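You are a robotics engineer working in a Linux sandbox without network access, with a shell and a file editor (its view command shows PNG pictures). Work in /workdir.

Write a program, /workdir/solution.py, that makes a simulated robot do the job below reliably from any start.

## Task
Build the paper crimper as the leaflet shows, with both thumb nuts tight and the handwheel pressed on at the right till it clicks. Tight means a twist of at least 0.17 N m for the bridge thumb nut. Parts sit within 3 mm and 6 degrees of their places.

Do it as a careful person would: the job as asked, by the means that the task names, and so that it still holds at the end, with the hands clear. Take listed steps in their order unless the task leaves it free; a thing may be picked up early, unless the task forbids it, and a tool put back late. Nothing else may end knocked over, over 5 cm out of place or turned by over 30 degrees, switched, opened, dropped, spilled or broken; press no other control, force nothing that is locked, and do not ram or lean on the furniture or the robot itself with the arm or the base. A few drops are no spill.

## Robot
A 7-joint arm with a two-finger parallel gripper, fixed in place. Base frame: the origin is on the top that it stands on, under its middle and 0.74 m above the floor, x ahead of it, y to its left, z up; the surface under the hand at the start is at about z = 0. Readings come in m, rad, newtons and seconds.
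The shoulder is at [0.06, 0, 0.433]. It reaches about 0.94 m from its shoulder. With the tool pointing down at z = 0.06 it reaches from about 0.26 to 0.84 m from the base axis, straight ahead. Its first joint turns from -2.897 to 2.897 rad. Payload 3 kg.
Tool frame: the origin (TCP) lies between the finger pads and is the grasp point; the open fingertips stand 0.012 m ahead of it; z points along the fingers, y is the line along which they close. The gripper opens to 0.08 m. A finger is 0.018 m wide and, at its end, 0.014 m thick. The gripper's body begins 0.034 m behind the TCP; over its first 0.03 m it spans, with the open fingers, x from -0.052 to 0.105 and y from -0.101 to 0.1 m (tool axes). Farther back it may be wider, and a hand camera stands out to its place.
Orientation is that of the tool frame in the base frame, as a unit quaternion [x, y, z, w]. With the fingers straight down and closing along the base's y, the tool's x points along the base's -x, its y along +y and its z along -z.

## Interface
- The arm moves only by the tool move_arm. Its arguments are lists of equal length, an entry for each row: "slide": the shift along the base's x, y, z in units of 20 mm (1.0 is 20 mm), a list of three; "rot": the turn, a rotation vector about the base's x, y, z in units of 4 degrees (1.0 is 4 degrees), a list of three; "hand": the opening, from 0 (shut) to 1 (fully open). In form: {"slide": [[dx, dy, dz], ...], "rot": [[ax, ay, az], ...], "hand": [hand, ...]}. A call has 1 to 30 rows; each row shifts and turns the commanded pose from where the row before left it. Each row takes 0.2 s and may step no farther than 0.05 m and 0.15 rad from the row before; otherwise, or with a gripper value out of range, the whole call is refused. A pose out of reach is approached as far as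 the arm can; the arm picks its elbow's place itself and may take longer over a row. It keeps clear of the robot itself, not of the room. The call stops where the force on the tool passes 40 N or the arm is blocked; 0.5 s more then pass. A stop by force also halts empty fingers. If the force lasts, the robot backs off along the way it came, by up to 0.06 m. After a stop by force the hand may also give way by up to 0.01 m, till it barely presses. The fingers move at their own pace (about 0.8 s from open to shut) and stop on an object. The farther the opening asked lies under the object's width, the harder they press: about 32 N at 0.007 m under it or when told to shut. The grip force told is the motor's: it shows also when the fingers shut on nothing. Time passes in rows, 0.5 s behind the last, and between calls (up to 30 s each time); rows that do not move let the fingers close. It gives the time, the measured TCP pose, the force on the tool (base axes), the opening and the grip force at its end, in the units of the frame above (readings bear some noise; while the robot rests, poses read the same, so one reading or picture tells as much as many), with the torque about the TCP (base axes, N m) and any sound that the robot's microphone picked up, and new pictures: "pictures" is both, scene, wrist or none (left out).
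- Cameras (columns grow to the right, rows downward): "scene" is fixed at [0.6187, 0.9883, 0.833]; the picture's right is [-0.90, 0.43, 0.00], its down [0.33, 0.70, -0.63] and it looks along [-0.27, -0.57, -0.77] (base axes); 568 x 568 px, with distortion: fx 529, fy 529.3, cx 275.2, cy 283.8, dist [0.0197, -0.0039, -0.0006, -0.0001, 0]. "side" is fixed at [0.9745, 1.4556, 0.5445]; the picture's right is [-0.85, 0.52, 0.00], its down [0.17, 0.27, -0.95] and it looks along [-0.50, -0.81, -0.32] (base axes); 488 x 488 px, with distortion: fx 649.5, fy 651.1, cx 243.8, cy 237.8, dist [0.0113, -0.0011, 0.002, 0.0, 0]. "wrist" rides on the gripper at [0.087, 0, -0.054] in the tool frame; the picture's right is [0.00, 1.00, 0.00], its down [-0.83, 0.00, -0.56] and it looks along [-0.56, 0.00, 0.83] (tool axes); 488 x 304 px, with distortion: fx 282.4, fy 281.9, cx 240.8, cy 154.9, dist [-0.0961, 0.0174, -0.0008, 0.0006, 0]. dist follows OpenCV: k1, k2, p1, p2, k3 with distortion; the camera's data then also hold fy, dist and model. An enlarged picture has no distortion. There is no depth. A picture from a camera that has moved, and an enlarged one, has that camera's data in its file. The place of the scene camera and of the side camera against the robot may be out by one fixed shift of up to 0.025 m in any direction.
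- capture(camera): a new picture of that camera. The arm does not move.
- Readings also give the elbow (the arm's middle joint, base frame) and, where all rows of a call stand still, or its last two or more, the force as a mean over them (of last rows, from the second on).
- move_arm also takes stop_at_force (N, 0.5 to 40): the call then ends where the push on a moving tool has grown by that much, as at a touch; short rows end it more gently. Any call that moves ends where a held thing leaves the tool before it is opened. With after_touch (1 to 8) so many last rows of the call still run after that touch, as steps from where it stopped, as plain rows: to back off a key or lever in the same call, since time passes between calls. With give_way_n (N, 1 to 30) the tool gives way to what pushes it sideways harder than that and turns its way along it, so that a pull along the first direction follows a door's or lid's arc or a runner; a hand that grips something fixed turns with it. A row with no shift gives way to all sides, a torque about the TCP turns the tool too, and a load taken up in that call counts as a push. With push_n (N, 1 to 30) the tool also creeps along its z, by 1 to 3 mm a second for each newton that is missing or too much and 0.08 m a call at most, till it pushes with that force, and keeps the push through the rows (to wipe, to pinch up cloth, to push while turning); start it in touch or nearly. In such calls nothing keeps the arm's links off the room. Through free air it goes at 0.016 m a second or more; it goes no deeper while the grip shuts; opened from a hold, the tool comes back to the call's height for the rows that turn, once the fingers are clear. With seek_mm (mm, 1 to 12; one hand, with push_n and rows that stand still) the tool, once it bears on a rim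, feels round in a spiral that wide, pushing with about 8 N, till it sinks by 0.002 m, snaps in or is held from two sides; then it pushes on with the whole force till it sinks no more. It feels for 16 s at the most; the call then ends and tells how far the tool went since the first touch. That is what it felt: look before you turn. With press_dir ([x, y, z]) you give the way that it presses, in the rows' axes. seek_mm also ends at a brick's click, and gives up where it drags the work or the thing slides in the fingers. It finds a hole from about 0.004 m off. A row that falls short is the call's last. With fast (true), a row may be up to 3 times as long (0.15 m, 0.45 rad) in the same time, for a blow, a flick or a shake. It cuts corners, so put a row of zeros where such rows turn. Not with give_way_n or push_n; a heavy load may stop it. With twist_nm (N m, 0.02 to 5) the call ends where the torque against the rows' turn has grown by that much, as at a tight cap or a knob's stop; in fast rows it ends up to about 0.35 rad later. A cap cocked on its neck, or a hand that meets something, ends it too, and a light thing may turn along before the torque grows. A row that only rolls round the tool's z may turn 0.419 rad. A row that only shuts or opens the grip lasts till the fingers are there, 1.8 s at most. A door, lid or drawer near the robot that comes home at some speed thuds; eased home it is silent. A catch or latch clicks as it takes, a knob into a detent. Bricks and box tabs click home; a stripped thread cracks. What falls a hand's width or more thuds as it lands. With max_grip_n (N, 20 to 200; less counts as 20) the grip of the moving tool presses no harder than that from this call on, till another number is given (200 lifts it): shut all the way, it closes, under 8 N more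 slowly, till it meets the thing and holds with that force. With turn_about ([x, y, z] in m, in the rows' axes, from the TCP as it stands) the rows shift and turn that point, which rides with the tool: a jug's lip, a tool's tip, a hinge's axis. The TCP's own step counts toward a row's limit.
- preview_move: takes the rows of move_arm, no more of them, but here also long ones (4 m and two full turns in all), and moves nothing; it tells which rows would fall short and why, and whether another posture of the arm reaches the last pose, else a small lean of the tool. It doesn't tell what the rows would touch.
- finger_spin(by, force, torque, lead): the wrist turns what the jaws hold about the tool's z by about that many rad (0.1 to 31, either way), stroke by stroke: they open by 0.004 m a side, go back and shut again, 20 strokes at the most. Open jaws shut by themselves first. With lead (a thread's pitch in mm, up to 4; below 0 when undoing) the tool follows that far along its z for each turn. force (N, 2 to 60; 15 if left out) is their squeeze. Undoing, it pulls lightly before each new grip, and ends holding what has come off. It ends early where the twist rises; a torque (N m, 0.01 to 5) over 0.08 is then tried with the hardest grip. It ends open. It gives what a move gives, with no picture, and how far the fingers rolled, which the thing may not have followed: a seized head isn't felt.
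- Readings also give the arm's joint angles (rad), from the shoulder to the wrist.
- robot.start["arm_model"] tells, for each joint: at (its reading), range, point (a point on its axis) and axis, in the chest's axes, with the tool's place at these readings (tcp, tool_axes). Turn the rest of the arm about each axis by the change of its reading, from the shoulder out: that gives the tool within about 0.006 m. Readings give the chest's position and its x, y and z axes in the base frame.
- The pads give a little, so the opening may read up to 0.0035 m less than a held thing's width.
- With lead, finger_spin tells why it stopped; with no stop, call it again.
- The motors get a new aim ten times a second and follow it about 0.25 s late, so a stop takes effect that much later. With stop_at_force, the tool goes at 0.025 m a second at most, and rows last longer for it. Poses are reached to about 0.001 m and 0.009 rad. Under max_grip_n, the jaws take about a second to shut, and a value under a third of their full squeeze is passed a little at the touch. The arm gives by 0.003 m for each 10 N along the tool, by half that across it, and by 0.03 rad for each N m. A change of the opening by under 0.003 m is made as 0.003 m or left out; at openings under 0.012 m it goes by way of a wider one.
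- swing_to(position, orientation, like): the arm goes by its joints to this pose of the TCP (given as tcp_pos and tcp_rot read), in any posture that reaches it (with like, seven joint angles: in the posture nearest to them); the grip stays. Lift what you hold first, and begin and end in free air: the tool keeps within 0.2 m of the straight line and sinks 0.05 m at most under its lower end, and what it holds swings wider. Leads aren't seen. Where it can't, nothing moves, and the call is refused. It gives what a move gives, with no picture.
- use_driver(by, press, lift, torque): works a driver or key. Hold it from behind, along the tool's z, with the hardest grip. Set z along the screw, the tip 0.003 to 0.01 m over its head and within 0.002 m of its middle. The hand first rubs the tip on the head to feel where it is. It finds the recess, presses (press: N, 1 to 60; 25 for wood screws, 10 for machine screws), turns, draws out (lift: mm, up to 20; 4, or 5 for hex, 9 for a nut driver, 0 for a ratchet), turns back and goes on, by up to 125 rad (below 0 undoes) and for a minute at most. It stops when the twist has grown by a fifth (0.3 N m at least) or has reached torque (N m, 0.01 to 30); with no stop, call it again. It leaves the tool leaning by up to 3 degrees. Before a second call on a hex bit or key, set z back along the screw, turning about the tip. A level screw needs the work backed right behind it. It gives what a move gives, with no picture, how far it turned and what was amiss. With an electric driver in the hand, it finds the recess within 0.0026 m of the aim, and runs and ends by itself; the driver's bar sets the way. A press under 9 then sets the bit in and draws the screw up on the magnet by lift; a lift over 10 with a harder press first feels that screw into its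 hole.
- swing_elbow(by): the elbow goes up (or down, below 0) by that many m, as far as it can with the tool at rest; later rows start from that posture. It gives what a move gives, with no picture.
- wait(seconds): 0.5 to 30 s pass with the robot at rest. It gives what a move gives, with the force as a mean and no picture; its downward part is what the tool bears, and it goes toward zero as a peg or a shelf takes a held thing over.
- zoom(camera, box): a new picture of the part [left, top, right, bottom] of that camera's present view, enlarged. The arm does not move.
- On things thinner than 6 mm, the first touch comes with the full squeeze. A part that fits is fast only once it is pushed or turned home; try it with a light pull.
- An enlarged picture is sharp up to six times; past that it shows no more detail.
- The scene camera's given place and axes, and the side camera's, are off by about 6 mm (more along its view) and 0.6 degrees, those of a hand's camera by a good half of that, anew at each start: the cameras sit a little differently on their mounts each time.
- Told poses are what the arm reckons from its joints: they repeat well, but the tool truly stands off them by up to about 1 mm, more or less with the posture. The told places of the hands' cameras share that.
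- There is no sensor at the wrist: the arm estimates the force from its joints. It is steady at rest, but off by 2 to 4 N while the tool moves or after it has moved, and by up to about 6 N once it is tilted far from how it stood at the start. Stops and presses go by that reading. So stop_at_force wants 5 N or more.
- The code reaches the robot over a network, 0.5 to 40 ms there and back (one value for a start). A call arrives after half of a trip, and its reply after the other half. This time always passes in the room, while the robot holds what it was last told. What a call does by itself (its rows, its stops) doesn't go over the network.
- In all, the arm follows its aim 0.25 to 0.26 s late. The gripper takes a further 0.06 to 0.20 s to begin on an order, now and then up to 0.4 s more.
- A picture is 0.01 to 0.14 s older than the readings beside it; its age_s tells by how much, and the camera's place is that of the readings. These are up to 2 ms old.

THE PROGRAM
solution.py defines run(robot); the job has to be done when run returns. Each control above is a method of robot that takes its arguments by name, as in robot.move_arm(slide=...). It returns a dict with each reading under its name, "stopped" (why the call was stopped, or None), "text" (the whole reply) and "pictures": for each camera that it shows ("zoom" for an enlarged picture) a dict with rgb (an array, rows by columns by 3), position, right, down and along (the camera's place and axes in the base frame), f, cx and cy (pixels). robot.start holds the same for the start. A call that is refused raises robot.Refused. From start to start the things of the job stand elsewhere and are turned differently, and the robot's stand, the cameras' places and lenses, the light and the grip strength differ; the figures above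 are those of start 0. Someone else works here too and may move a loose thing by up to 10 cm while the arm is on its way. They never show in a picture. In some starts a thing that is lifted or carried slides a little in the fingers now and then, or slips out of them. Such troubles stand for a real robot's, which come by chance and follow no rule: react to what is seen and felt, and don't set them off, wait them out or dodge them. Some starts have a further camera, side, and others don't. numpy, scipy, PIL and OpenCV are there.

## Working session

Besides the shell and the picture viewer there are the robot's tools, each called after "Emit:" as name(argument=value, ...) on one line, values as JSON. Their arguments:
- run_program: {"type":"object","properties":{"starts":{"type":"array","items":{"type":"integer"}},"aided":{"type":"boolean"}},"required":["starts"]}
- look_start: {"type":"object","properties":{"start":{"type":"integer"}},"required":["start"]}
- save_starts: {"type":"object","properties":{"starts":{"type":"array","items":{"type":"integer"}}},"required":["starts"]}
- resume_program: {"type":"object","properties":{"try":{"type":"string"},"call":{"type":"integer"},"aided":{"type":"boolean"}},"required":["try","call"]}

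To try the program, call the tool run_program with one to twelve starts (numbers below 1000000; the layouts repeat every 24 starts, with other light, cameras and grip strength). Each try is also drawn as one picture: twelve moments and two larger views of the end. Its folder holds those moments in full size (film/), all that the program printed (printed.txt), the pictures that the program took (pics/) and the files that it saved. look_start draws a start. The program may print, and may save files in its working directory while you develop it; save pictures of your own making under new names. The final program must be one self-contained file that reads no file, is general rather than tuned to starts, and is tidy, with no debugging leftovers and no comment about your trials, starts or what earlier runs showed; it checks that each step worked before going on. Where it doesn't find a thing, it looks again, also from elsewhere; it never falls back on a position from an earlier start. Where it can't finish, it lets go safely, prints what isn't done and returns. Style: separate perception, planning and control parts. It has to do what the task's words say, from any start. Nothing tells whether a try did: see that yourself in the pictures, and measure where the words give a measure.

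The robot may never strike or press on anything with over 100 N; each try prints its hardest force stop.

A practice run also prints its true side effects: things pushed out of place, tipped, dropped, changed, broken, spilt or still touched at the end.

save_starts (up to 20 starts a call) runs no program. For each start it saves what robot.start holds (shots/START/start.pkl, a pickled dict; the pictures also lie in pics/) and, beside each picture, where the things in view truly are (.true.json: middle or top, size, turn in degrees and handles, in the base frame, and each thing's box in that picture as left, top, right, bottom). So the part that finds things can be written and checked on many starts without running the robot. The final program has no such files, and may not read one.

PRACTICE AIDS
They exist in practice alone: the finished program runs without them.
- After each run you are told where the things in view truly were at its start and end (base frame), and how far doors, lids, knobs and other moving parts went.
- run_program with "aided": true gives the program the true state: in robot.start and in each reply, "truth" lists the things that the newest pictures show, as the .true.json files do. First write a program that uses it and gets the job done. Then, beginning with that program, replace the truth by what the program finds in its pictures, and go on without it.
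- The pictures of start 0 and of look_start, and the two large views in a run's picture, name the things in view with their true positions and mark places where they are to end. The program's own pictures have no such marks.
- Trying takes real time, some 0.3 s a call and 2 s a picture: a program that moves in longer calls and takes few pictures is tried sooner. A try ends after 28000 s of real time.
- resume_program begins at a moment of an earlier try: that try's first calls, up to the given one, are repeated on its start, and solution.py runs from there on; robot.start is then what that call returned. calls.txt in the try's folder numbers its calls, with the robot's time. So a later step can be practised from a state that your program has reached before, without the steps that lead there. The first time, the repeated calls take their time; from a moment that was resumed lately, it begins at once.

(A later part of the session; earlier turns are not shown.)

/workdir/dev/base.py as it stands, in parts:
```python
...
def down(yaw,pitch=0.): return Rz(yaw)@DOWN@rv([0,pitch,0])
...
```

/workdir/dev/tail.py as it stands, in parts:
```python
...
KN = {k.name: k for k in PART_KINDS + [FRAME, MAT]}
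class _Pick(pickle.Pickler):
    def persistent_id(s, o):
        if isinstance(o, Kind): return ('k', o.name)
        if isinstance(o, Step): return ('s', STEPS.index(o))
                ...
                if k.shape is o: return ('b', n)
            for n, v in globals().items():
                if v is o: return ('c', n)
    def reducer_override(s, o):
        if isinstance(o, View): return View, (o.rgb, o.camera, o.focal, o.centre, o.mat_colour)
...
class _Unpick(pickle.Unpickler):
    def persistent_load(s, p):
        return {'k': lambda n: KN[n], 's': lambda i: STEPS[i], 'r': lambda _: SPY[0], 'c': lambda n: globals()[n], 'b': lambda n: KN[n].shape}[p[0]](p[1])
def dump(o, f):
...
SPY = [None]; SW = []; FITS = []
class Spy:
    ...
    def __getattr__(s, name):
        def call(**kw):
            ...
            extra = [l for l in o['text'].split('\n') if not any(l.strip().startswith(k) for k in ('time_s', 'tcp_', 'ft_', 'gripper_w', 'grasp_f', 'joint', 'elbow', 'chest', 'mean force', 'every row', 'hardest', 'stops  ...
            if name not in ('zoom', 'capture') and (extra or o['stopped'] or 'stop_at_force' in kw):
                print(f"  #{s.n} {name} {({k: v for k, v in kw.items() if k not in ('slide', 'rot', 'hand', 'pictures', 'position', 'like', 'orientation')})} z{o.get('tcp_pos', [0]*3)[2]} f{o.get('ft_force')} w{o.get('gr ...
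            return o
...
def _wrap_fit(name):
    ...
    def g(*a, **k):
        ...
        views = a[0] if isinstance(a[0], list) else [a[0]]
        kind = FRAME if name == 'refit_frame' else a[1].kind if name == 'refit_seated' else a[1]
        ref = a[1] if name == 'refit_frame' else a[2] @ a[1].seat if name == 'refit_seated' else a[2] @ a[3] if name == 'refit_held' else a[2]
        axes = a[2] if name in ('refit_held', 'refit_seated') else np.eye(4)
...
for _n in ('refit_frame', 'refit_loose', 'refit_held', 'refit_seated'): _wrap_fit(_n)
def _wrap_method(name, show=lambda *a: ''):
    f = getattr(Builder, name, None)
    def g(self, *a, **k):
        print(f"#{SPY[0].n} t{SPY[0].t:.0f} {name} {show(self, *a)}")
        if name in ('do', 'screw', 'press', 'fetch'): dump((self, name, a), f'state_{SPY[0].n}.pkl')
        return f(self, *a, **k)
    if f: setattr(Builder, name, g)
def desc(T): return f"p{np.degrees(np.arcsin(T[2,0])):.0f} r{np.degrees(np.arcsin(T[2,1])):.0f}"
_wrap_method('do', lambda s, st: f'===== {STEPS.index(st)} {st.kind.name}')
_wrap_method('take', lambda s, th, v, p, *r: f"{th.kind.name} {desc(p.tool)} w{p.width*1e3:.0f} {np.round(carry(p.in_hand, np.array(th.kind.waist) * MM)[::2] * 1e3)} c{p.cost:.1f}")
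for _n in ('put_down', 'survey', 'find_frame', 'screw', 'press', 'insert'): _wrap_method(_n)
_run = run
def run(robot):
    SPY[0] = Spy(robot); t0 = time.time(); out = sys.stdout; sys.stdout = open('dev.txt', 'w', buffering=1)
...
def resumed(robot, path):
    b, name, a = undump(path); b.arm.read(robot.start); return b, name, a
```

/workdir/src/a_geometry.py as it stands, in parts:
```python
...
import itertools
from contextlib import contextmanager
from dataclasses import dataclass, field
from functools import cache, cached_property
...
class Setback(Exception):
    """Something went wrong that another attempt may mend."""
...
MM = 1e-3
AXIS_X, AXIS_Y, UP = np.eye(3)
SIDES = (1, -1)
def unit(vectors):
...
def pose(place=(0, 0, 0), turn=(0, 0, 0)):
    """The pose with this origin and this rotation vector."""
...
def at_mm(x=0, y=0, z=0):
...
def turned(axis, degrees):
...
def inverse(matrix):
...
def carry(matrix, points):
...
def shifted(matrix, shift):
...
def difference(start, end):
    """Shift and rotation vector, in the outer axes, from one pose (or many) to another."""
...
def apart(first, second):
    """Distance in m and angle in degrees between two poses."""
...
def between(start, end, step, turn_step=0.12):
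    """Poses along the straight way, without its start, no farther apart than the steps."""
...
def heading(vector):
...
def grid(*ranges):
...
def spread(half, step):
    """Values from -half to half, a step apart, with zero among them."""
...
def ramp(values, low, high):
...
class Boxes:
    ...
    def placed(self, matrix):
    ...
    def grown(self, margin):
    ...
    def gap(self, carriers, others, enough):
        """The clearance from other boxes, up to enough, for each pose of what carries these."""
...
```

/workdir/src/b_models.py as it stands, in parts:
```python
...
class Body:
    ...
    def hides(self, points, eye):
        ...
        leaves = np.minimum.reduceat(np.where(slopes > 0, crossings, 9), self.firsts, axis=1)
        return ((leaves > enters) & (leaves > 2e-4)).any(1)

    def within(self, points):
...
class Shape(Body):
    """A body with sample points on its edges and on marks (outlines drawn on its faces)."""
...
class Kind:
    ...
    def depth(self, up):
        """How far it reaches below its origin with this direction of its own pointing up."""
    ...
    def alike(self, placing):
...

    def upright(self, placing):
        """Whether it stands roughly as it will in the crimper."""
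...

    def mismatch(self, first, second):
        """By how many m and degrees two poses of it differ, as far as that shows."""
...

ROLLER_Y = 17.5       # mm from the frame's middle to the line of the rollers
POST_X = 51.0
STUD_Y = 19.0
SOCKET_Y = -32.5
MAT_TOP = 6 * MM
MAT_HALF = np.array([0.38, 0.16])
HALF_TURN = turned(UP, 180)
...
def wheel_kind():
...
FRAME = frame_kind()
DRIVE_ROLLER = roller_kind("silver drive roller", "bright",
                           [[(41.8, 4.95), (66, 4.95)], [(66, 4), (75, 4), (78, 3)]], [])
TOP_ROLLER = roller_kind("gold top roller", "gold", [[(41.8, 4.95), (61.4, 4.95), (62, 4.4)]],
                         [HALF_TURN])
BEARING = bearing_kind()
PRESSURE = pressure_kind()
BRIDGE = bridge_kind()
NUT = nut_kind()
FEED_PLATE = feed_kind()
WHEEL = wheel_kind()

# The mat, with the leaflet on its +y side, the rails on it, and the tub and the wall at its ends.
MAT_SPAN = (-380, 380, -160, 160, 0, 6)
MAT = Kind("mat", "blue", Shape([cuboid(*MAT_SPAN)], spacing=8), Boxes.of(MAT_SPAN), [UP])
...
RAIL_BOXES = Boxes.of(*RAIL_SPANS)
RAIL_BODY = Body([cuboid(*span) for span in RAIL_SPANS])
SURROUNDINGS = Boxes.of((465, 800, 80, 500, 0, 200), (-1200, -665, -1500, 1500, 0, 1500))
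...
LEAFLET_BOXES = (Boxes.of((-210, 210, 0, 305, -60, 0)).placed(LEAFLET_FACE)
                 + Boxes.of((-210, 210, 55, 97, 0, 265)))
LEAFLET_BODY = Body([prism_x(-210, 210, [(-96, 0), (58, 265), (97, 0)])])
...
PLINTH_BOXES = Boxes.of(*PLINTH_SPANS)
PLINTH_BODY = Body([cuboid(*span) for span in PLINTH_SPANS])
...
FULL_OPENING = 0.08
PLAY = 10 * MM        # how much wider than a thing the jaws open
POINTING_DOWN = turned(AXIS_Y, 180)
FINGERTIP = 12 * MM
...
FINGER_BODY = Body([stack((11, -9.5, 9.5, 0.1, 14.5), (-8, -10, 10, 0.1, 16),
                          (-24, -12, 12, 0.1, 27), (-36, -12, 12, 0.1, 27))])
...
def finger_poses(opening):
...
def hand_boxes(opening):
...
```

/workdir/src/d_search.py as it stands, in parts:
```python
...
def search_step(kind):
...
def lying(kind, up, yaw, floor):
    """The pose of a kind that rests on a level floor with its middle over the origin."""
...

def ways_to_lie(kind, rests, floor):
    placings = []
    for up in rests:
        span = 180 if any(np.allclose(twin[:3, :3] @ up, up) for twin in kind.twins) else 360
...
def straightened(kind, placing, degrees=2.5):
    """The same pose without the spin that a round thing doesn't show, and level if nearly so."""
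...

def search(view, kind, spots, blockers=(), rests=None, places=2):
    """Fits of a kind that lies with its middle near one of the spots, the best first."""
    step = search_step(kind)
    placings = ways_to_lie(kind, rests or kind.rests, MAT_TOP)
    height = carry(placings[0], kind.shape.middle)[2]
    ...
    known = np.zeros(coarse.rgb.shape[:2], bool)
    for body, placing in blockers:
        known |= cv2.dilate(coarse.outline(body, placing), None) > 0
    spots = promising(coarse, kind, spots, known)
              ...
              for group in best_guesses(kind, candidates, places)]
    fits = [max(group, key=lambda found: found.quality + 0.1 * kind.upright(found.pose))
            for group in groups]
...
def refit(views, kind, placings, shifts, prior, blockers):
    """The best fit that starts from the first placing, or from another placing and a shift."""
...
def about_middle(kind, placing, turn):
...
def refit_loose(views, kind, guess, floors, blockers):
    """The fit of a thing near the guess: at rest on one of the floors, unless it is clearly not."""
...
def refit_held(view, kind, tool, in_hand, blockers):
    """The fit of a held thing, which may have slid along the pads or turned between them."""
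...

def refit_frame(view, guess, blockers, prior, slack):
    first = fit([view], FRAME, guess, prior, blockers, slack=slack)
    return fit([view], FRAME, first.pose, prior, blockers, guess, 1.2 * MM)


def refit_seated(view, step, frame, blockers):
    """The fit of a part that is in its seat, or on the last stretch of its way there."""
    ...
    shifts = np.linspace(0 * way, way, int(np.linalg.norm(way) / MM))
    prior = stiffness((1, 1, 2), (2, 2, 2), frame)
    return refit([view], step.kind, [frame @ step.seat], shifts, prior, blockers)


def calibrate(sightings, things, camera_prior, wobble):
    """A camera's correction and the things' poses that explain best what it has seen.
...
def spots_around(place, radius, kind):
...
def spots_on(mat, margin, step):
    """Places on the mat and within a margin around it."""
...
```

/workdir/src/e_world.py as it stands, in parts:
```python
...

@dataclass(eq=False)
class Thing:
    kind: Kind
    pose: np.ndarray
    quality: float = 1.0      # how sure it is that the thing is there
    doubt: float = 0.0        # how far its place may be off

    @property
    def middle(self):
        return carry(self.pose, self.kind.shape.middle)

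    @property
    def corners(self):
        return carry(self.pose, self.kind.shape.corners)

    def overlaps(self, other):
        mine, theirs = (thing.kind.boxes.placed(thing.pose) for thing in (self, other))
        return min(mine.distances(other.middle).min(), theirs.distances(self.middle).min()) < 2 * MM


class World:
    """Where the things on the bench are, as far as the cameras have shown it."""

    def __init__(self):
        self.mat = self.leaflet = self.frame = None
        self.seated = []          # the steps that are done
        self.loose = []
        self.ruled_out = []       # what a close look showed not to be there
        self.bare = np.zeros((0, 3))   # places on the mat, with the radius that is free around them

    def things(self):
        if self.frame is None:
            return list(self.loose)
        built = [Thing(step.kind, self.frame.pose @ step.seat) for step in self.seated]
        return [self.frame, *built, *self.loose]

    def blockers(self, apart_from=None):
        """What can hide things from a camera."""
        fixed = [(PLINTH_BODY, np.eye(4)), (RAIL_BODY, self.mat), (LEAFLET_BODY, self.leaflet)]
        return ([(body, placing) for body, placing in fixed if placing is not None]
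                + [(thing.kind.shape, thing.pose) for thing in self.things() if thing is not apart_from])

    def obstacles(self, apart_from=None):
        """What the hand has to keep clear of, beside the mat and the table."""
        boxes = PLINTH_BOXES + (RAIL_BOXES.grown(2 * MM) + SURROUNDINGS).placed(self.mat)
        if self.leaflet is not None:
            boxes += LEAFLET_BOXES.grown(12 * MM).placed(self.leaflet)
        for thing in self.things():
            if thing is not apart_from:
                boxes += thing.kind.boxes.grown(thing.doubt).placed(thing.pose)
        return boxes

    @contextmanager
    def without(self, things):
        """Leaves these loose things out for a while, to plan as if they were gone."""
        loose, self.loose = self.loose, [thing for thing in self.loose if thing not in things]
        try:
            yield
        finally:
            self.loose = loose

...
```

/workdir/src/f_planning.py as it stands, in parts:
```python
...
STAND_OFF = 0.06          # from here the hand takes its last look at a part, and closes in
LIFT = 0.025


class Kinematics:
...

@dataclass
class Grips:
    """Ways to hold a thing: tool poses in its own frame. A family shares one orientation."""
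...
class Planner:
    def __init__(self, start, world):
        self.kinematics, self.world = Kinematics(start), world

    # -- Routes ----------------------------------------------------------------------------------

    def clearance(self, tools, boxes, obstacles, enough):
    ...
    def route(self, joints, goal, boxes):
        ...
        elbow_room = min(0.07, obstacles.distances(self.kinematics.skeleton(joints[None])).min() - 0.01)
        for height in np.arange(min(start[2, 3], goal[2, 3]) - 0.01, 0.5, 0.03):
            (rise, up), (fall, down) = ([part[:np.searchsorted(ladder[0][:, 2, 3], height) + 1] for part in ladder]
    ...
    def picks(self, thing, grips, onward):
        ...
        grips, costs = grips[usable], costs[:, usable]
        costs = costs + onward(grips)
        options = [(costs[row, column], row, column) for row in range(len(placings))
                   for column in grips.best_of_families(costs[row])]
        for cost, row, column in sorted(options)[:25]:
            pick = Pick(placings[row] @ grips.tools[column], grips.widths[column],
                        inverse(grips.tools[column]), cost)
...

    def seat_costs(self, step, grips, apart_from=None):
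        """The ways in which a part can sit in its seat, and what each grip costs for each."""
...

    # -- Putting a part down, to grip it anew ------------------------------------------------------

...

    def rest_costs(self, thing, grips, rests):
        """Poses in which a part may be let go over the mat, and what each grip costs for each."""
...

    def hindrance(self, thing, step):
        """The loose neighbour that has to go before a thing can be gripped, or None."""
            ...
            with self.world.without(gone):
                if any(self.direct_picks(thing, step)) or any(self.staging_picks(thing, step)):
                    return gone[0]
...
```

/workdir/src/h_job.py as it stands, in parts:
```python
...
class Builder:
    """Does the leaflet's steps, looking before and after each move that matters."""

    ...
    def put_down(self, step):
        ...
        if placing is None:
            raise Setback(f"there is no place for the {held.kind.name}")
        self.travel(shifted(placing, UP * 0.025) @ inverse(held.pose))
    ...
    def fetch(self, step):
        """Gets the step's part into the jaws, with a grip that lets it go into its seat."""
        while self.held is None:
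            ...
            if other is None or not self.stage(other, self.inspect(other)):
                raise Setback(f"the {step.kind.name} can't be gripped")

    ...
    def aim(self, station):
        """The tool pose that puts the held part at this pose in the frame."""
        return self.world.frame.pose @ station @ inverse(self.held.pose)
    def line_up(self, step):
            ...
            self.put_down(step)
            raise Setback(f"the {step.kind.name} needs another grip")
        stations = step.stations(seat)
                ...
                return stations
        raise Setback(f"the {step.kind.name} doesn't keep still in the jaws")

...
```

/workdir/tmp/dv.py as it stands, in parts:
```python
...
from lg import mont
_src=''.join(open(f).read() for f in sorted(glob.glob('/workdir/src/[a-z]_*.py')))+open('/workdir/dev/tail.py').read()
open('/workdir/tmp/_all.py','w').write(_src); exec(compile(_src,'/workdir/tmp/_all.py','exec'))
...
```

```bash
cd /workdir; mkdir -p bak; cp -r src bak/src1; python - <<'E'
def sub(p, pairs):
    s=open(p).read()
    for a,b in pairs:
        assert s.count(a)==1,(p,a,s.count(a))
        s=s.replace(a,b)
    open(p,'w').write(s)
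sub('src/a_geometry.py',[("from dataclasses import dataclass, field","from dataclasses import dataclass, field, replace")])
s=open('src/b_models.py').read()
a=s.index('    def upright(self'); b=s.index('    def mismatch')
s=s[:a]+'''    def nearest(self, placing, reference):
        """Of the poses in which it looks as in this one, the one turned least from a reference."""
        twins = self.alike(placing)
        if self.spindle is not None:
            spins = [difference(twin, reference)[3:] @ twin[:3, :3] @ self.spindle for twin in twins]
            twins = [twin @ pose(turn=self.spindle * spin) for twin, spin in zip(twins, spins)]
        return min(twins, key=lambda twin: apart(twin, reference)[1])

    def tilt(self, placing):
        """By how many degrees it is tilted from the way that it stands in the crimper."""
        if self.spindle is not None:
            rise = min(abs(placing[2, :3] @ self.spindle), 1)
            return abs(np.degrees(np.arcsin(rise)) - 90 * self.spindle[2])
        return np.degrees(np.arccos(np.clip(max(twin[2, 2] for twin in self.alike(placing)), -1, 1)))

'''+s[b:]
a=s.index('@dataclass(eq=False)\nclass Step')
s=s[:a]+'''@dataclass(eq=False)
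class Step:
    """One picture of the leaflet: a part, its seat in the frame and its way there."""
    kind: Kind
    seat: np.ndarray
    way: list                 # mm from the seat, in the frame's axes: where the part halts
    short: float = 0.3        # mm short of the seat at which the part is set in

    @property
    def outward(self):
        return unit(self.way[-1])

    def stations(self, seat):
        """The poses on the way, then the one in which the part is set in."""
        return [at_mm(*offset) @ seat for offset in (*self.way, self.outward * self.short)]


def from_above(*heights):
    return np.outer(heights, UP)


STEPS = [
    Step(DRIVE_ROLLER, at_mm(0, ROLLER_Y, 49.65), from_above(85, 23)),
    *[Step(BEARING, at_mm(s * POST_X, ROLLER_Y, 55.4), from_above(75, 49), 1.5) for s in SIDES],
    Step(TOP_ROLLER, at_mm(0, ROLLER_Y, 77.7), from_above(58, 23)),
    *[Step(PRESSURE, at_mm(s * POST_X, ROLLER_Y, 83.4), from_above(46, 21), 2.5) for s in SIDES],
    Step(BRIDGE, at_mm(0, ROLLER_Y, 100), from_above(38, 20)),
    *[Step(NUT, at_mm(s * POST_X, ROLLER_Y + s * STUD_Y, 107), from_above(32, 13), 6)
      for s in SIDES],
    Step(FEED_PLATE, at_mm(0, SOCKET_Y, 43.9), np.array([(0, -12, 80), (0, -12, 22), (0, 0, 22)])),
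    Step(WHEEL, at_mm(78, ROLLER_Y, 49.65), np.array([(30, 0, 100), (30, 0, 0), (17, 0, 0)]), 0),
]


@cache
def assembly(count):
    """The frame with the parts of the first steps in it, as one kind of thing."""
    solids, boxes = [hull.points / MM for hull in FRAME.shape.hulls], FRAME.boxes
    for step in STEPS[:count]:
        solids += [carry(step.seat, hull.points) / MM for hull in step.kind.shape.hulls]
        boxes += step.kind.boxes.placed(step.seat)
    return replace(FRAME, shape=Shape(solids, spacing=2.5), boxes=boxes)


'''
open('src/b_models.py','w').write(s)
sub('src/b_models.py',[("        return ((leaves > enters) & (leaves > 2e-4)).any(1)\n","        reach = np.linalg.norm(eye - points, axis=1, keepdims=True)\n        return ((leaves > enters) & (leaves > 2e-4) & (enters < reach)).any(1)\n"),
("MAT_TOP = 6 * MM\n","FRAME_FLOOR = 16.1 * MM\nMAT_TOP = 6 * MM\n")])
sub('src/d_search.py',[
("def search(view, kind, spots, blockers=(), rests=None, places=2):","def search(view, kind, spots, blockers=(), places=1, floor=MAT_TOP):"),
("ways_to_lie(kind, rests or kind.rests, MAT_TOP)","ways_to_lie(kind, floor)"),
("def ways_to_lie(kind, rests, floor):\n    placings = []\n    for up in rests:","def ways_to_lie(kind, floor):\n    placings = []\n    for up in kind.rests:"),
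("    for body, placing in blockers:\n        known |=","    for body, placing in blockers if floor == MAT_TOP else ():\n        known |="),
("0.1 * kind.upright(found.pose)","0.1 * (kind.tilt(found.pose) < 25)"),
('''def refit_frame(view, guess, blockers, prior, slack):
    first = fit([view], FRAME, guess, prior, blockers, slack=slack)
    return fit([view], FRAME, first.pose, prior, blockers, guess, 1.2 * MM)
''','''def refit_frame(view, kind, guess, prior, blockers, slack):
    first = fit([view], kind, guess, prior, blockers, slack=slack)
    return fit([view], kind, first.pose, prior, blockers, guess, 1.2 * MM)
'''),
('''    prior = stiffness((1, 1, 2), (2, 2, 2), frame)
    return refit([view], step.kind, [frame @ step.seat], shifts, prior, blockers)
''','''    seat, prior = frame @ step.seat, stiffness((1, 1, 2), (2, 2, 2), frame)
    short = refit([view], step.kind, [seat], shifts, prior, blockers)
    home = fit([view], step.kind, seat, stiffness((0.5, 0.5, 0.3), (1, 1, 1), frame), blockers)
    return short if short.quality > home.quality + 0.12 else home
''')])
s=open('src/e_world.py').read()
a=s.index('class World:')
s=s[:a]+'''class World:
    """Where the things on the bench are, as far as the cameras have shown it."""

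    def __init__(self):
        self.mat = self.leaflet = self.frame = None
        self.done = 0                 # how many of the steps are done
        self.loose = []
        self.ruled_out = []           # what a close look showed not to be there
        self.stray = None             # the place from which a part has gone, till it is looked for
        self.bare = np.zeros((0, 3))  # places on the mat, with the radius that is free around them

    def things(self, apart_from=None):
        return [thing for thing in (self.frame, *self.loose) if thing not in (None, apart_from)]

    def blockers(self, apart_from=None):
        """What can hide things from a camera."""
        fixed = [(PLINTH_BODY, np.eye(4)), (RAIL_BODY, self.mat), (LEAFLET_BODY, self.leaflet)]
        return ([(body, placing) for body, placing in fixed if placing is not None]
                + [(thing.kind.shape, thing.pose) for thing in self.things(apart_from)])

    def obstacles(self, apart_from=None):
        """What the hand has to keep clear of, beside the mat and the table."""
        boxes = PLINTH_BOXES + (RAIL_BOXES.grown(2 * MM) + SURROUNDINGS).placed(self.mat)
        if self.leaflet is not None:
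            boxes += LEAFLET_BOXES.grown(12 * MM).placed(self.leaflet)
        for thing in self.things(apart_from):
            boxes += thing.kind.boxes.grown(thing.doubt).placed(thing.pose)
        return boxes

    @contextmanager
    def without(self, things):
        """Leaves these loose things out for a while, to plan as if they were gone."""
        loose, self.loose = self.loose, [thing for thing in self.loose if thing not in things]
        try:
            yield
        finally:
            self.loose = loose

    def neighbours(self, thing, radius):
        """The other loose things near a thing, the nearest first."""
        distances = {other: np.linalg.norm(other.middle - thing.middle) for other in self.loose}
        return [other for other in sorted(self.loose, key=distances.get)
                if other is not thing and distances[other] < radius]

    def steps_left(self, kind):
        return [step for step in STEPS[self.done:] if step.kind is kind]

    def leads(self, kind):
        """Where things of this kind seem to be, the likeliest first."""
        return sorted((thing for thing in self.loose if thing.kind is kind),
                      key=lambda thing: -thing.quality)

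    def rule_out(self, thing):
        self.loose.remove(thing)
        self.ruled_out.append(thing)
        self.stray = thing.middle

    def note_step_done(self):
        self.done += 1
        self.frame.kind = assembly(self.done)
        self.loose = [thing for thing in self.loose if self.steps_left(thing.kind)]

    def off_mat(self, place):
        return (np.abs(carry(inverse(self.mat), place)[:2]) - MAT_HALF).max()

    def floors(self, thing):
        """The heights on which a thing may rest where it is."""
        if self.frame.kind.boxes.placed(self.frame.pose).distances(thing.middle * (1, 1, 0.01)).min() < 0.01:
            return [MAT_TOP, MAT_TOP + FRAME_FLOOR]
        outside = self.off_mat(thing.middle)
        on_mat = sorted({MAT_TOP, MAT_TOP + thing.kind.stand})
        return [0.0] * int(outside > -0.012) + on_mat * int(outside < 0.012)

    def likelihood(self, kind, placing):
        """Parts are mostly on the mat, and mostly upright."""
        return ((1 - 0.3 * ramp(self.off_mat(placing[:3, 3]), 0.03, 0.12))
                * (1 - 0.15 * (kind.tilt(placing) > 25)))

    def read_bench(self, view):
        """Finds the mat and the leaflet in a fixed camera's picture."""
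        mat = find_mat(view)
        if mat is None:
            raise Setback("the mat isn't seen")
        self.leaflet = find_leaflet(view, mat)
        flipped = self.leaflet is not None and carry(inverse(mat), self.leaflet[:3, 3])[1] < 0
        self.mat = mat @ HALF_TURN if flipped else mat

    def read_frame(self, view, spots, doubt):
        """Searches a picture for the frame, and tells whether it is there."""
        kind = assembly(self.done)
        fits = [found for found in search(view, kind, spots, places=2) if found.support > 0.4]
        if fits:
            self.frame = Thing(kind, fits[0].pose, doubt=doubt)
        return bool(fits)

    def read_parts(self, view, kind, spots, floor=MAT_TOP):
        """Searches a picture for loose parts of a kind."""
        wanted = len(self.steps_left(kind))
        fits = search(view, kind, spots, self.blockers(), wanted + 2, floor)
        leads = [Thing(kind, found.pose, found.quality * self.likelihood(kind, found.pose), 3 * MM)
                 for found in fits]
        for lead in sorted(leads, key=lambda thing: -thing.quality):
            known = self.things() + [thing for thing in self.ruled_out if thing.kind is kind]
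            enough = 0.3 if len(self.leads(kind)) < wanted else 0.7
            if lead.quality > enough and not any(map(lead.overlaps, known)):
                self.loose.append(lead)

    def read_all_parts(self, view):
        """Searches a fixed camera's picture anew for all the parts that are still wanted."""
        self.loose, self.stray = [], None
        for kind in filter(self.steps_left, PART_KINDS):
            self.read_parts(view, kind, spots_on(self.mat, 0.1, search_step(kind)))

    def read_bare_places(self, view):
        cell = 4 * MM
        local = grid(spread(MAT_HALF[0] + cell, cell), spread(MAT_HALF[1] + cell, cell), [MAT_TOP])
        points = carry(self.mat, local)
        blue = view.read(view.colours["blue"], view.project(points)[0]) > 0.3
        blue = blue.astype(np.uint8).reshape(len(np.unique(local[:, 0])), -1)
        room = cv2.distanceTransform(cv2.medianBlur(blue, 3), cv2.DIST_L2, 5).ravel() * cell
        self.bare = np.column_stack([points[:, :2], room])[room > 0.02][::3]


'''
open('src/e_world.py','w').write(s)
sub('src/b_models.py',[("WHEEL = wheel_kind()\n","WHEEL = wheel_kind()\nPART_KINDS = [BRIDGE, DRIVE_ROLLER, TOP_ROLLER, FEED_PLATE, WHEEL, NUT, BEARING, PRESSURE]\n")])

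# ---- planning
sub('src/f_planning.py',[
("LIFT = 0.025\n","LIFT = 0.025\nSTROKE = 4.2              # rad by which the wrist turns a nut between two grips\n"),
("        self.kinematics, self.world = Kinematics(start), world\n","        self.kinematics, self.world = Kinematics(start), world\n        self.least_height = 0.0       # for crossing the bench; raised once the arm has met something\n        self.failures = []            # tool poses at which a pick has failed\n"),
("        for height in np.arange(min(start[2, 3], goal[2, 3]) - 0.01, 0.5, 0.03):","        lowest = max(min(start[2, 3], goal[2, 3]) - 0.01, self.least_height)\n        for height in np.arange(lowest, 0.5, 0.03):"),
("        costs = costs + onward(grips)\n","""        costs = costs + onward(grips)
        tools = np.array(placings)[:, None] @ grips.tools
        for failure in self.failures:
            costs += 3 * (np.abs((tools - failure) * (1, 1, 1, 15)).max((2, 3)) < 0.45)
"""),
])
s=open('src/f_planning.py').read()
a=s.index('    def seat_costs'); b=s.index('    # -- Putting a part down')
s=s[:a]+'''    def seat_costs(self, step, grips, least):
        """The ways in which a part can sit in its seat, and what each grip costs for each."""
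        kind = step.kind
        seats = [spun for seat in kind.alike(step.seat) for spun in spins(kind, seat, 360)]
        placings = [self.world.frame.pose @ step.stations(seat)[-1] for seat in seats]
        costs = self.handling(placings, grips, self.world.obstacles(), least, 4 * MM)
        costs[:, np.abs(grips.tools[:, next(iter(kind.widths)), 1]) < 0.7] = np.inf
        if kind is NUT:           # it is turned about the tool's own axis
            nuts = inverse(grips.tools)
            costs[:, (np.abs(nuts[:, 2, 2]) < 0.996) | (np.abs(nuts[:, 0, 3]) > 4 * MM)] = np.inf
        if kind is WHEEL:         # with the camera over the bridge, the shaft is hidden from it
            costs += 1.5 * (grips.tools[:, 0, 0] < 0)
        return seats, costs

    def seating(self, step, in_hand, width, joints=None, least=-0.4 * MM):
        """The best way for a held part to sit in its seat, or None if the grip allows none."""
        seats, costs = self.seat_costs(step, Grips.only(in_hand, width), least)
        frame, costs = self.world.frame.pose, costs[:, 0]
        if joints is not None:
            postures = self.kinematics.solve(frame @ np.array(seats) @ inverse(in_hand))[0]
            wound_up = (self.kinematics.low[6] + self.kinematics.high[6] - STROKE) / 2
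            costs += (3 * np.abs(postures[:, 6] - wound_up) if step.kind is NUT
                      else 0.3 * np.abs(postures - joints).max(1))
        for index in np.argsort(costs)[:min(np.isfinite(costs).sum(), 4)]:
            way = [frame @ station @ inverse(in_hand) for station in step.stations(seats[index])]
            if self.passable(way, hand_boxes(width), self.world.obstacles(), least):
                return seats[index]
        return None

    def direct_picks(self, thing, step):
        """Picks with which the part goes straight into its seat."""
        def onward(grips):
            with self.world.without([thing]):
                return self.seat_costs(step, grips, 0.6 * MM)[1].min(0)

        for pick in self.picks(thing, grips_of(thing.kind), onward):
            with self.world.without([thing]):
                seat = self.seating(step, pick.in_hand, pick.width, least=0.5 * MM)
            if seat is not None:
                yield pick

'''+s[b:]
a=s.index('    def rest_costs'); b=s.index('    def hindrance')
s=s[:a]+'''    def rest_costs(self, thing, grips, tipping):
        """Landings of a part on the mat (see landings), and what each grip costs for each."""
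        kind, pairs, extras = thing.kind, [], []
        places = self.resting_places(kind, thing.middle, thing)[:2 if tipping else 3]
        for rank, place in enumerate(places):
            for yaw, (release, rest) in itertools.product(range(0, 360, 45 if tipping else 30),
                                                          landings(kind, tipping)):
                pairs.append(pose(place) @ turned(UP, yaw) @ np.array([release, rest]))
                extras.append(0.4 * rank + kind.tilt(rest) / 20 + apart(release, rest)[1] / 20)
        if not pairs:
            raise Setback("no bare place is seen on the mat")
        pairs, obstacles = np.array(pairs), self.world.obstacles(thing)
        extras += np.where(kind.boxes.gap(pairs[:, 0], obstacles, 0.01) < 8 * MM, np.inf, 0)
        return pairs, self.handling(pairs[:, 0], grips, obstacles, 4 * MM, 0.02) + extras[:, None]

    def restings(self, thing, in_hand, width, tipping):
        """The best few landings of a held part."""
        pairs, costs = self.rest_costs(thing, Grips.only(in_hand, width), tipping)
        return pairs[np.argsort(costs[:, 0])[:min(np.isfinite(costs).sum(), 8)]]

    def resting(self, thing, in_hand, width, tipping):
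        """A landing after which a held part is more upright or can be gripped for its seat."""
        kind = thing.kind
        for release, rest in self.restings(thing, in_hand, width, tipping):
            with self.world.without([thing]):
                if (kind.tilt(rest) < kind.tilt(thing.pose) - 25
                        or any(self.direct_picks(Thing(kind, rest), self.world.steps_left(kind)[0]))):
                    return release, rest
        return None

    def staging_picks(self, thing):
        """Picks with which the part can be put down in a better place, or a better way up."""
        def onward(grips):
            costs = np.full(len(grips), np.inf)
            firsts = grips.best_of_families(grips.costs)
            costs[firsts] = self.rest_costs(thing, grips[firsts], tipping)[1].min(0)
            return costs

        for tipping in (False, True):
            for pick in itertools.islice(self.picks(thing, grips_of(thing.kind), onward), 6):
                if self.resting(thing, pick.in_hand, pick.width, tipping) is not None:
                    yield pick

'''+s[b:].replace("any(self.staging_picks(thing, step))","any(self.staging_picks(thing))")
s=s.replace('''@dataclass
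class Pick:''','''@cache
def landings(kind, tipping):
    """Poses in which a kind may be let go on the mat, each with the pose in which it settles.

    Without tipping it is let go upright; with it, also in other rests and tilted out of them."""
    rests = [twin for up in kind.rests[:None if tipping else 1]
             for twin in kind.alike(lying(kind, up, 0, MAT_TOP))]
    if tipping and kind.spindle is not None:
        rests += [rest @ turned(kind.spindle, 180) for rest in rests]
    pairs = [(rest, rest) for rest in rests]
    centre = kind.shape.filling.mean(0)
    for rest, axis, degrees in itertools.product(rests * tipping, kind.widths, (-40, -20, -10, 10, 20, 40)):
        turn = rest[:3, axis] * np.radians(degrees)
        ups = [about_middle(kind, rest, share * turn)[2, :3] for share in np.linspace(0, 1.25, 6)]
        if abs(turn[2]) < 0.01 and (np.diff([kind.depth(up) + centre @ up for up in ups]) > 0).all():
            release = about_middle(kind, rest, turn)
            release[2, 3] = MAT_TOP + kind.depth(release[2, :3])
            pairs.append((release, rest))
    return pairs


@dataclass
class Pick:''')
open('src/f_planning.py','w').write(s)
E
cat > src/g_control.py <<'E'
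# ================================================================================================
# Control: the arm
# ================================================================================================

class Arm:
    """Moves the arm and keeps its latest readings."""

    def __init__(self, robot):
        self.robot = robot
        self.asked = FULL_OPENING
        self.read(robot.start)

    def read(self, reply):
        self.tool = pose(reply["tcp_pos"], Rotation.from_quat(reply["tcp_rot"]).as_rotvec())
        self.joints = np.array(reply["joint angles"])
        self.opening, self.squeeze = reply["gripper_width"], reply["grasp_force"]
        self.force = np.array(reply["ft_force"])
        self.stopped, self.heard = reply["stopped"], str(reply.get("heard", ""))

    def rows(self, steps):
        return {"slide": (steps[:, :3] / 0.02).tolist(),
                "rot": (steps[:, 3:] / np.radians(4)).tolist(),
                "hand": [self.asked / FULL_OPENING] * len(steps)}

    def steps_through(self, poses):
        poses = np.array([self.tool, *poses])
        return difference(poses[:-1], poses[1:])

    def move(self, steps, **options):
        """Makes these steps, a row for each. Tells whether nothing stopped it."""
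        try:
            self.read(self.robot.move_arm(**self.rows(steps), pictures="none", **options))
        except self.robot.Refused as refusal:
            raise Setback(f"a move was refused: {refusal}") from refusal
        return not self.stopped

    def can_reach(self, *poses):
        return "fall short" not in self.robot.preview_move(**self.rows(self.steps_through(poses)))["text"]

    def swing(self, tool, joints):
        """Goes by the joints to this pose and posture. Tells whether the robot agreed to."""
        orientation = Rotation.from_matrix(tool[:3, :3]).as_quat()
        try:
            self.read(self.robot.swing_to(position=tool[:3, 3].tolist(), like=joints.tolist(),
                                          orientation=orientation.tolist()))
        except self.robot.Refused:
            return False
        return True

    def follow(self, poses, **options):
        """Goes through these poses, a row for each. Tells whether nothing stopped it."""
        while poses:
            count = int(np.ceil(len(poses) / np.ceil(len(poses) / 27)))
            rows = (between(self.tool, poses[0], 0.049, 0.149) + poses[1:count])[:30]
            if not self.move(self.steps_through(rows), **options):
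                return False
            poses = poses[count:]
        return True

    def glide(self, *stations, step=0.012, **options):
        """Goes straight through these poses."""
        legs = zip((self.tool, *stations), stations)
        return self.follow([tool for leg in legs for tool in between(*leg, step, 0.06)], **options)

    def settle(self, goal):
        """Takes out what is left between the tool and a pose that it has come to."""
        distance, angle = apart(self.tool, goal)
        there = distance < 0.25 * MM and angle < 0.3
        return there or self.follow(between(self.tool, goal, 0.01, 0.05) + [goal])

    def roll(self, angle, pace, **options):
        """Turns the tool about its own z, by pace (rad) in a row."""
        count = int(np.ceil(abs(angle) / pace))
        step = np.concatenate([np.zeros(3), self.tool[:3, 2] * angle / max(count, 1)])
        return not count or self.move(np.tile(step, (count, 1)), **options)

    def grip(self, opening):
        self.asked = min(opening, FULL_OPENING)
        for _ in range(3):
            before = self.opening
            self.move(np.zeros((2, 6)))
            there = abs(self.opening - self.asked) < 1.5 * MM or not opening and self.squeeze > 20
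            if there or abs(self.opening - before) < 0.5 * MM:
                break


class Pilot:
    """Takes the hand, and what it holds, along the planner's routes."""

    def __init__(self, arm, world, planner):
        self.arm, self.world, self.planner = arm, world, planner
        self.held = None          # the thing in the jaws, with its pose in the tool frame
        self.width = None         # how wide that thing is between the jaws

    def boxes(self):
        hand = hand_boxes(max(self.arm.opening, self.arm.asked))
        return hand if self.held is None else hand + self.held.kind.boxes.placed(self.held.pose)

    def check(self, arrived=True):
        """After a move: is the held part still there, and was the way free?"""
        if self.held is not None and self.arm.opening < self.width - 6 * MM:
            name, self.held = self.held.kind.name, None
            self.world.stray = self.arm.tool[:3, 3]
            raise Setback(f"the {name} has left the jaws")
        if not arrived:
            self.world.stray = self.arm.tool[:3, 3]
            self.planner.least_height = min(max(self.planner.least_height, self.arm.tool[2, 3]) + 0.06, 0.35)
            raise Setback(f"the arm was stopped: {self.arm.stopped}")

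    def try_travel(self, goal):
        """Goes to this pose if there is a clear way, and tells whether there was."""
        route = self.planner.route(self.arm.joints, goal, self.boxes())
        if route is None:
            return False
        self.check(self.arm.follow(route.rise))
        for tool, joints in route.swings:
            if not self.arm.swing(tool, joints):
                return False
            self.check(not self.arm.stopped)
        self.check(self.arm.follow(route.fall + route.fall[-1:]))
        return apart(self.arm.tool, goal)[0] < 5 * MM

    def travel(self, *goals):
        """Goes to the first of these poses that it can get to."""
        if not any(map(self.try_travel, goals[:10])):
            raise Setback("there is no clear way")

    def retreat(self):
        """Draws the empty hand back along its fingers."""
        self.check(self.arm.glide(self.arm.tool @ pose((0, 0, -STAND_OFF))))


E
cat > src/h_scout.py <<'E'
# ================================================================================================
# Looking: perception that moves the arm
# ================================================================================================

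SURE = 0.5                # the quality or support from which a close fit is believed


class Scout:
    """Brings the cameras to bear, and keeps what is known of the bench up to date."""

    def __init__(self, robot, pilot):
        self.pilot, self.arm, self.world, self.planner = pilot, pilot.arm, pilot.world, pilot.planner
        self.eyes = Eyes(robot, self.arm.tool)

    def blockers(self, apart_from=None):
        tool, held = self.arm.tool, self.pilot.held
        blockers = self.world.blockers(apart_from)
        blockers += [(FINGER_BODY, tool @ finger) for finger in finger_poses(self.arm.opening)]
        if held not in (None, apart_from):
            blockers.append((held.kind.shape, tool @ held.pose))
        return blockers

    def close_up(self, points, margin):
        return self.eyes.close_up(self.arm.tool, points, margin)

    def park(self):
        """Takes the arm out of the scene camera's way, and clear of the work."""
        eye = self.eyes.lenses["scene"]["position"]
        self.pilot.travel(*self.planner.parking(self.arm.joints, np.array(eye)))

    def viewpoints(self, thing, distance):
        return self.planner.viewpoints(self.arm.joints, self.pilot.boxes(), self.eyes.mount, thing, distance)

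    def circle(self, thing, distance, count):
        """Shows a thing to the wrist camera from up to count sides, with a pause at each."""
        visited = []
        for tool in self.viewpoints(thing, distance)[:50]:
            fresh = len(visited) < count and all(apart(tool, other)[1] > 50 for other in visited)
            if fresh and self.pilot.try_travel(tool):
                visited.append(tool)
                yield tool

    # -- The cameras and the frame -----------------------------------------------------------------

    def prepare(self):
        """Finds the bench, the frame and the parts, and learns how the cameras really sit."""
        world = self.world
        if world.mat is not None:
            self.park()
        first = self.eyes.whole("scene")
        world.read_bench(first)
        if not world.read_frame(first, spots_on(world.mat, 0.12, search_step(FRAME)), 0.03):
            raise Setback("the frame isn't seen")
        first_seen = world.frame.pose
        self.find_frame()
        self.calibrate_wrist()
        self.park()
        whole, sharp = self.calibrate_scene(first_seen)
        world.read_bench(whole)
        world.read_all_parts(sharp)
        world.read_bare_places(sharp)

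    def find_frame(self):
        """Finds the frame with the wrist camera, near where it was or where the scene shows it."""
        world = self.world
        world.frame.doubt = 0.03
        for second_try in (False, True):
            if second_try:
                self.park()
                world.read_frame(self.eyes.whole("scene"), spots_on(world.mat, 0.12, search_step(FRAME)), 0.03)
            for _ in self.circle(world.frame, 0.32, 2):
                spots = spots_around(world.frame.middle, 0.13, FRAME)
                if world.read_frame(self.eyes.whole("wrist"), spots, 3 * MM):
                    return
        raise Setback("the frame isn't found")

    def measure_frame(self):
        """Looks where the frame stands exactly."""
        frame = self.world.frame
        if frame.doubt:
            frame.pose = pose((*frame.pose[:2, 3], MAT_TOP)) @ turned(UP, heading(frame.pose[:3, 0]))
        view = self.close_up(frame.corners, 0)
        prior = stiffness((3, 3, 0.4), (0.15, 0.15, 1.5))
        found = refit_frame(view, frame.kind, frame.pose, prior, self.blockers(frame), 3 * MM + frame.doubt)
        if found.support < 0.4:
            frame.doubt = 0.03
            raise Setback("the frame isn't where it was")
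        frame.pose, frame.doubt = found.pose, 0.0

    def calibrate_wrist(self):
        """Learns how the wrist camera really sits, from looks at the frame from several sides."""
        frame = self.world.frame
        choices = self.viewpoints(frame, 0.23)[:45]
        chosen = choices[:1]
        while 0 < len(chosen) < 5:
            chosen.append(max(choices, key=lambda tool: min(apart(tool, other)[1] for other in chosen)))
        rolls = self.planner.kinematics.solve(np.array(chosen))[0][:, 6]
        order = np.argsort(rolls * np.sign(rolls.mean() - self.arm.joints[6]))
        sightings = []
        for _ in filter(self.pilot.try_travel, (chosen[index] for index in order)):
            view = self.close_up(frame.corners, 5 * MM)
            found = refit_frame(view, frame.kind, frame.pose, stiffness((8, 8, 8), (2, 2, 2)),
                                self.blockers(frame), 9 * MM)
            if found.quality < SURE:
                raise Setback("the frame isn't where it was")
            sightings.append((view, 0, found))
        if len(sightings) < 3:
            raise Setback("the frame can't be seen from enough sides")
        level = pose((*frame.pose[:2, 3], MAT_TOP)) @ turned(UP, heading(frame.pose[:3, 0]))
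        correction, (frame.pose,) = calibrate(
            sightings, [(level, stiffness((20, 20, 1), (0.2, 0.2, 5)))],
            stiffness((3, 3, 3), (0.5, 0.5, 0.5)), (0.3 * MM, 1e-3))
        self.eyes.corrections["wrist"] = self.eyes.corrections["wrist"] @ correction
        frame.doubt = 0.0

    def scene_views(self):
        """The scene camera's picture, as it comes and sharpened over the mat."""
        whole = self.eyes.whole("scene")
        spots = np.insert(spots_on(self.world.mat, 0.06, 0.02), 2, 0.02, axis=1)
        return whole, self.eyes.mosaic("scene", whole, spots)

    def calibrate_scene(self, first_seen):
        """Learns how the scene camera really sits, from the frame and the mat. Gives its views."""
        whole, sharp = self.scene_views()
        free = stiffness((50, 50, 50), (2, 2, 2))
        frame, mat = fit([sharp], FRAME, first_seen, free, slack=6 * MM), find_mat(whole)
        if frame.quality < 0.4 or mat is None:
            raise Setback("the frame isn't where it was")
        sightings = [(sharp, 0, frame), (whole, 1, fit([whole], MAT, mat, free, slack=0.02))]
        things = [(self.world.frame.pose, stiffness((0.5, 0.5, 0.5), (0.1, 0.1, 0.3))),
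                  (mat, stiffness((100, 100, 0.3), (0.05, 0.05, 5)))]
        correction, _ = calibrate(sightings, things, stiffness((20, 20, 20), (0.7, 0.7, 0.7)), (1e-4, 1e-4))
        self.eyes.corrections["scene"] = self.eyes.corrections["scene"] @ correction
        sharp.camera = whole.camera = whole.camera @ correction
        return whole, sharp

    # -- The parts -------------------------------------------------------------------------------

    def survey(self):
        self.park()
        sharp = self.scene_views()[1]
        self.world.read_all_parts(sharp)
        self.world.read_bare_places(sharp)

    def look_further(self, kind):
        """Looks for parts of a kind in ever more thorough ways, with a pause after each."""
        world, lost_at = self.world, self.world.stray
        if lost_at is None:
            yield
            lost_at = world.frame.middle if world.stray is None else world.stray
        self.survey()
        yield
        world.ruled_out.clear()
        places = carry(world.mat, grid(spread(0.44, 0.22), spread(0.18, 0.18), [0]))
        places = [world.frame.pose[:3, 3], *places]
        for place in sorted(places, key=lambda place: np.linalg.norm((place - lost_at)[:2])):
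            on_frame = np.linalg.norm((place - world.frame.middle)[:2]) < 0.03
            target = world.frame if on_frame else Thing(kind, pose(place + 0.02 * UP))
            for _ in self.circle(target, 0.3, 3 if on_frame else 1):
                view = self.eyes.whole("wrist")
                world.read_parts(view, kind, spots_around(place, 0.2, kind))
                if on_frame:
                    world.read_parts(view, kind, spots_around(place, 0.1, kind), MAT_TOP + FRAME_FLOOR)
                yield

    def locate(self, kind):
        """Finds a part of this kind. Gives it, and a close view of it."""
        for _ in self.look_further(kind):
            for thing in self.world.leads(kind):
                view = self.inspect(thing)
                if view is not None:
                    return thing, view
        raise Setback(f"no {kind.name} is found")

    def inspect(self, thing):
        """Looks closely at a loose part. Gives the view, or None if the part isn't there."""
        kind, floors = thing.kind, self.world.floors(thing)
        for _ in self.circle(thing, max(0.17, 2.8 * kind.shape.radius), 2):
            view, blockers = self.close_up(thing.corners, 0.03), self.blockers(thing)
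            fits = search(view, kind, spots_around(thing.middle, 0.022, kind), blockers)
            guesses = [thing.pose] + [found.pose for found in fits
                                      if max(kind.mismatch(found.pose, thing.pose) / np.array([3 * MM, 8])) > 1]
            found = max((refit_loose([view], kind, guess, floors, blockers) for guess in guesses),
                        key=lambda found: found.quality + 0.08 * (kind.tilt(found.pose) < 25))
            if found.quality > SURE:
                thing.pose, thing.doubt = found.pose, 0.0
                return view
        self.world.rule_out(thing)
        return None

    def review(self, thing, view):
        """Looks at an inspected part once more from where the hand is, and refines its pose."""
        kind, blockers = thing.kind, self.blockers(thing)
        second = self.close_up(thing.corners, 0.012)
        found = refit_loose([view, second], kind, thing.pose, self.world.floors(thing), blockers)
        if agreement([second], kind, found.pose, blockers)[0] < 0.4:
            raise Setback(f"the {kind.name} isn't where it was")
        thing.pose = found.pose

    def measure_held(self):
        """Looks how the part sits in the jaws, and tells whether that could be made out."""
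        held, tool = self.pilot.held, self.arm.tool
        view = self.close_up(carry(tool, held.corners), 8 * MM)
        found = refit_held(view, held.kind, tool, held.pose, self.blockers(held))
        if found.quality > 0.35:
            held.pose = inverse(tool) @ found.pose
        return found.quality > 0.35

    def in_seat(self, step):
        """Looks whether a step's part is in its seat. One that sticks short of it counts as loose."""
        world = self.world
        part = Thing(step.kind, world.frame.pose @ step.seat)
        stuck = []
        for _ in itertools.chain([None], self.circle(part, 0.17, 3)):
            view = self.close_up(part.corners, 0.015)
            found = refit_seated(view, step, world.frame.pose, self.blockers())
            if found.quality > SURE and found.seen > 0.15:
                distance, angle = step.kind.mismatch(found.pose, part.pose)
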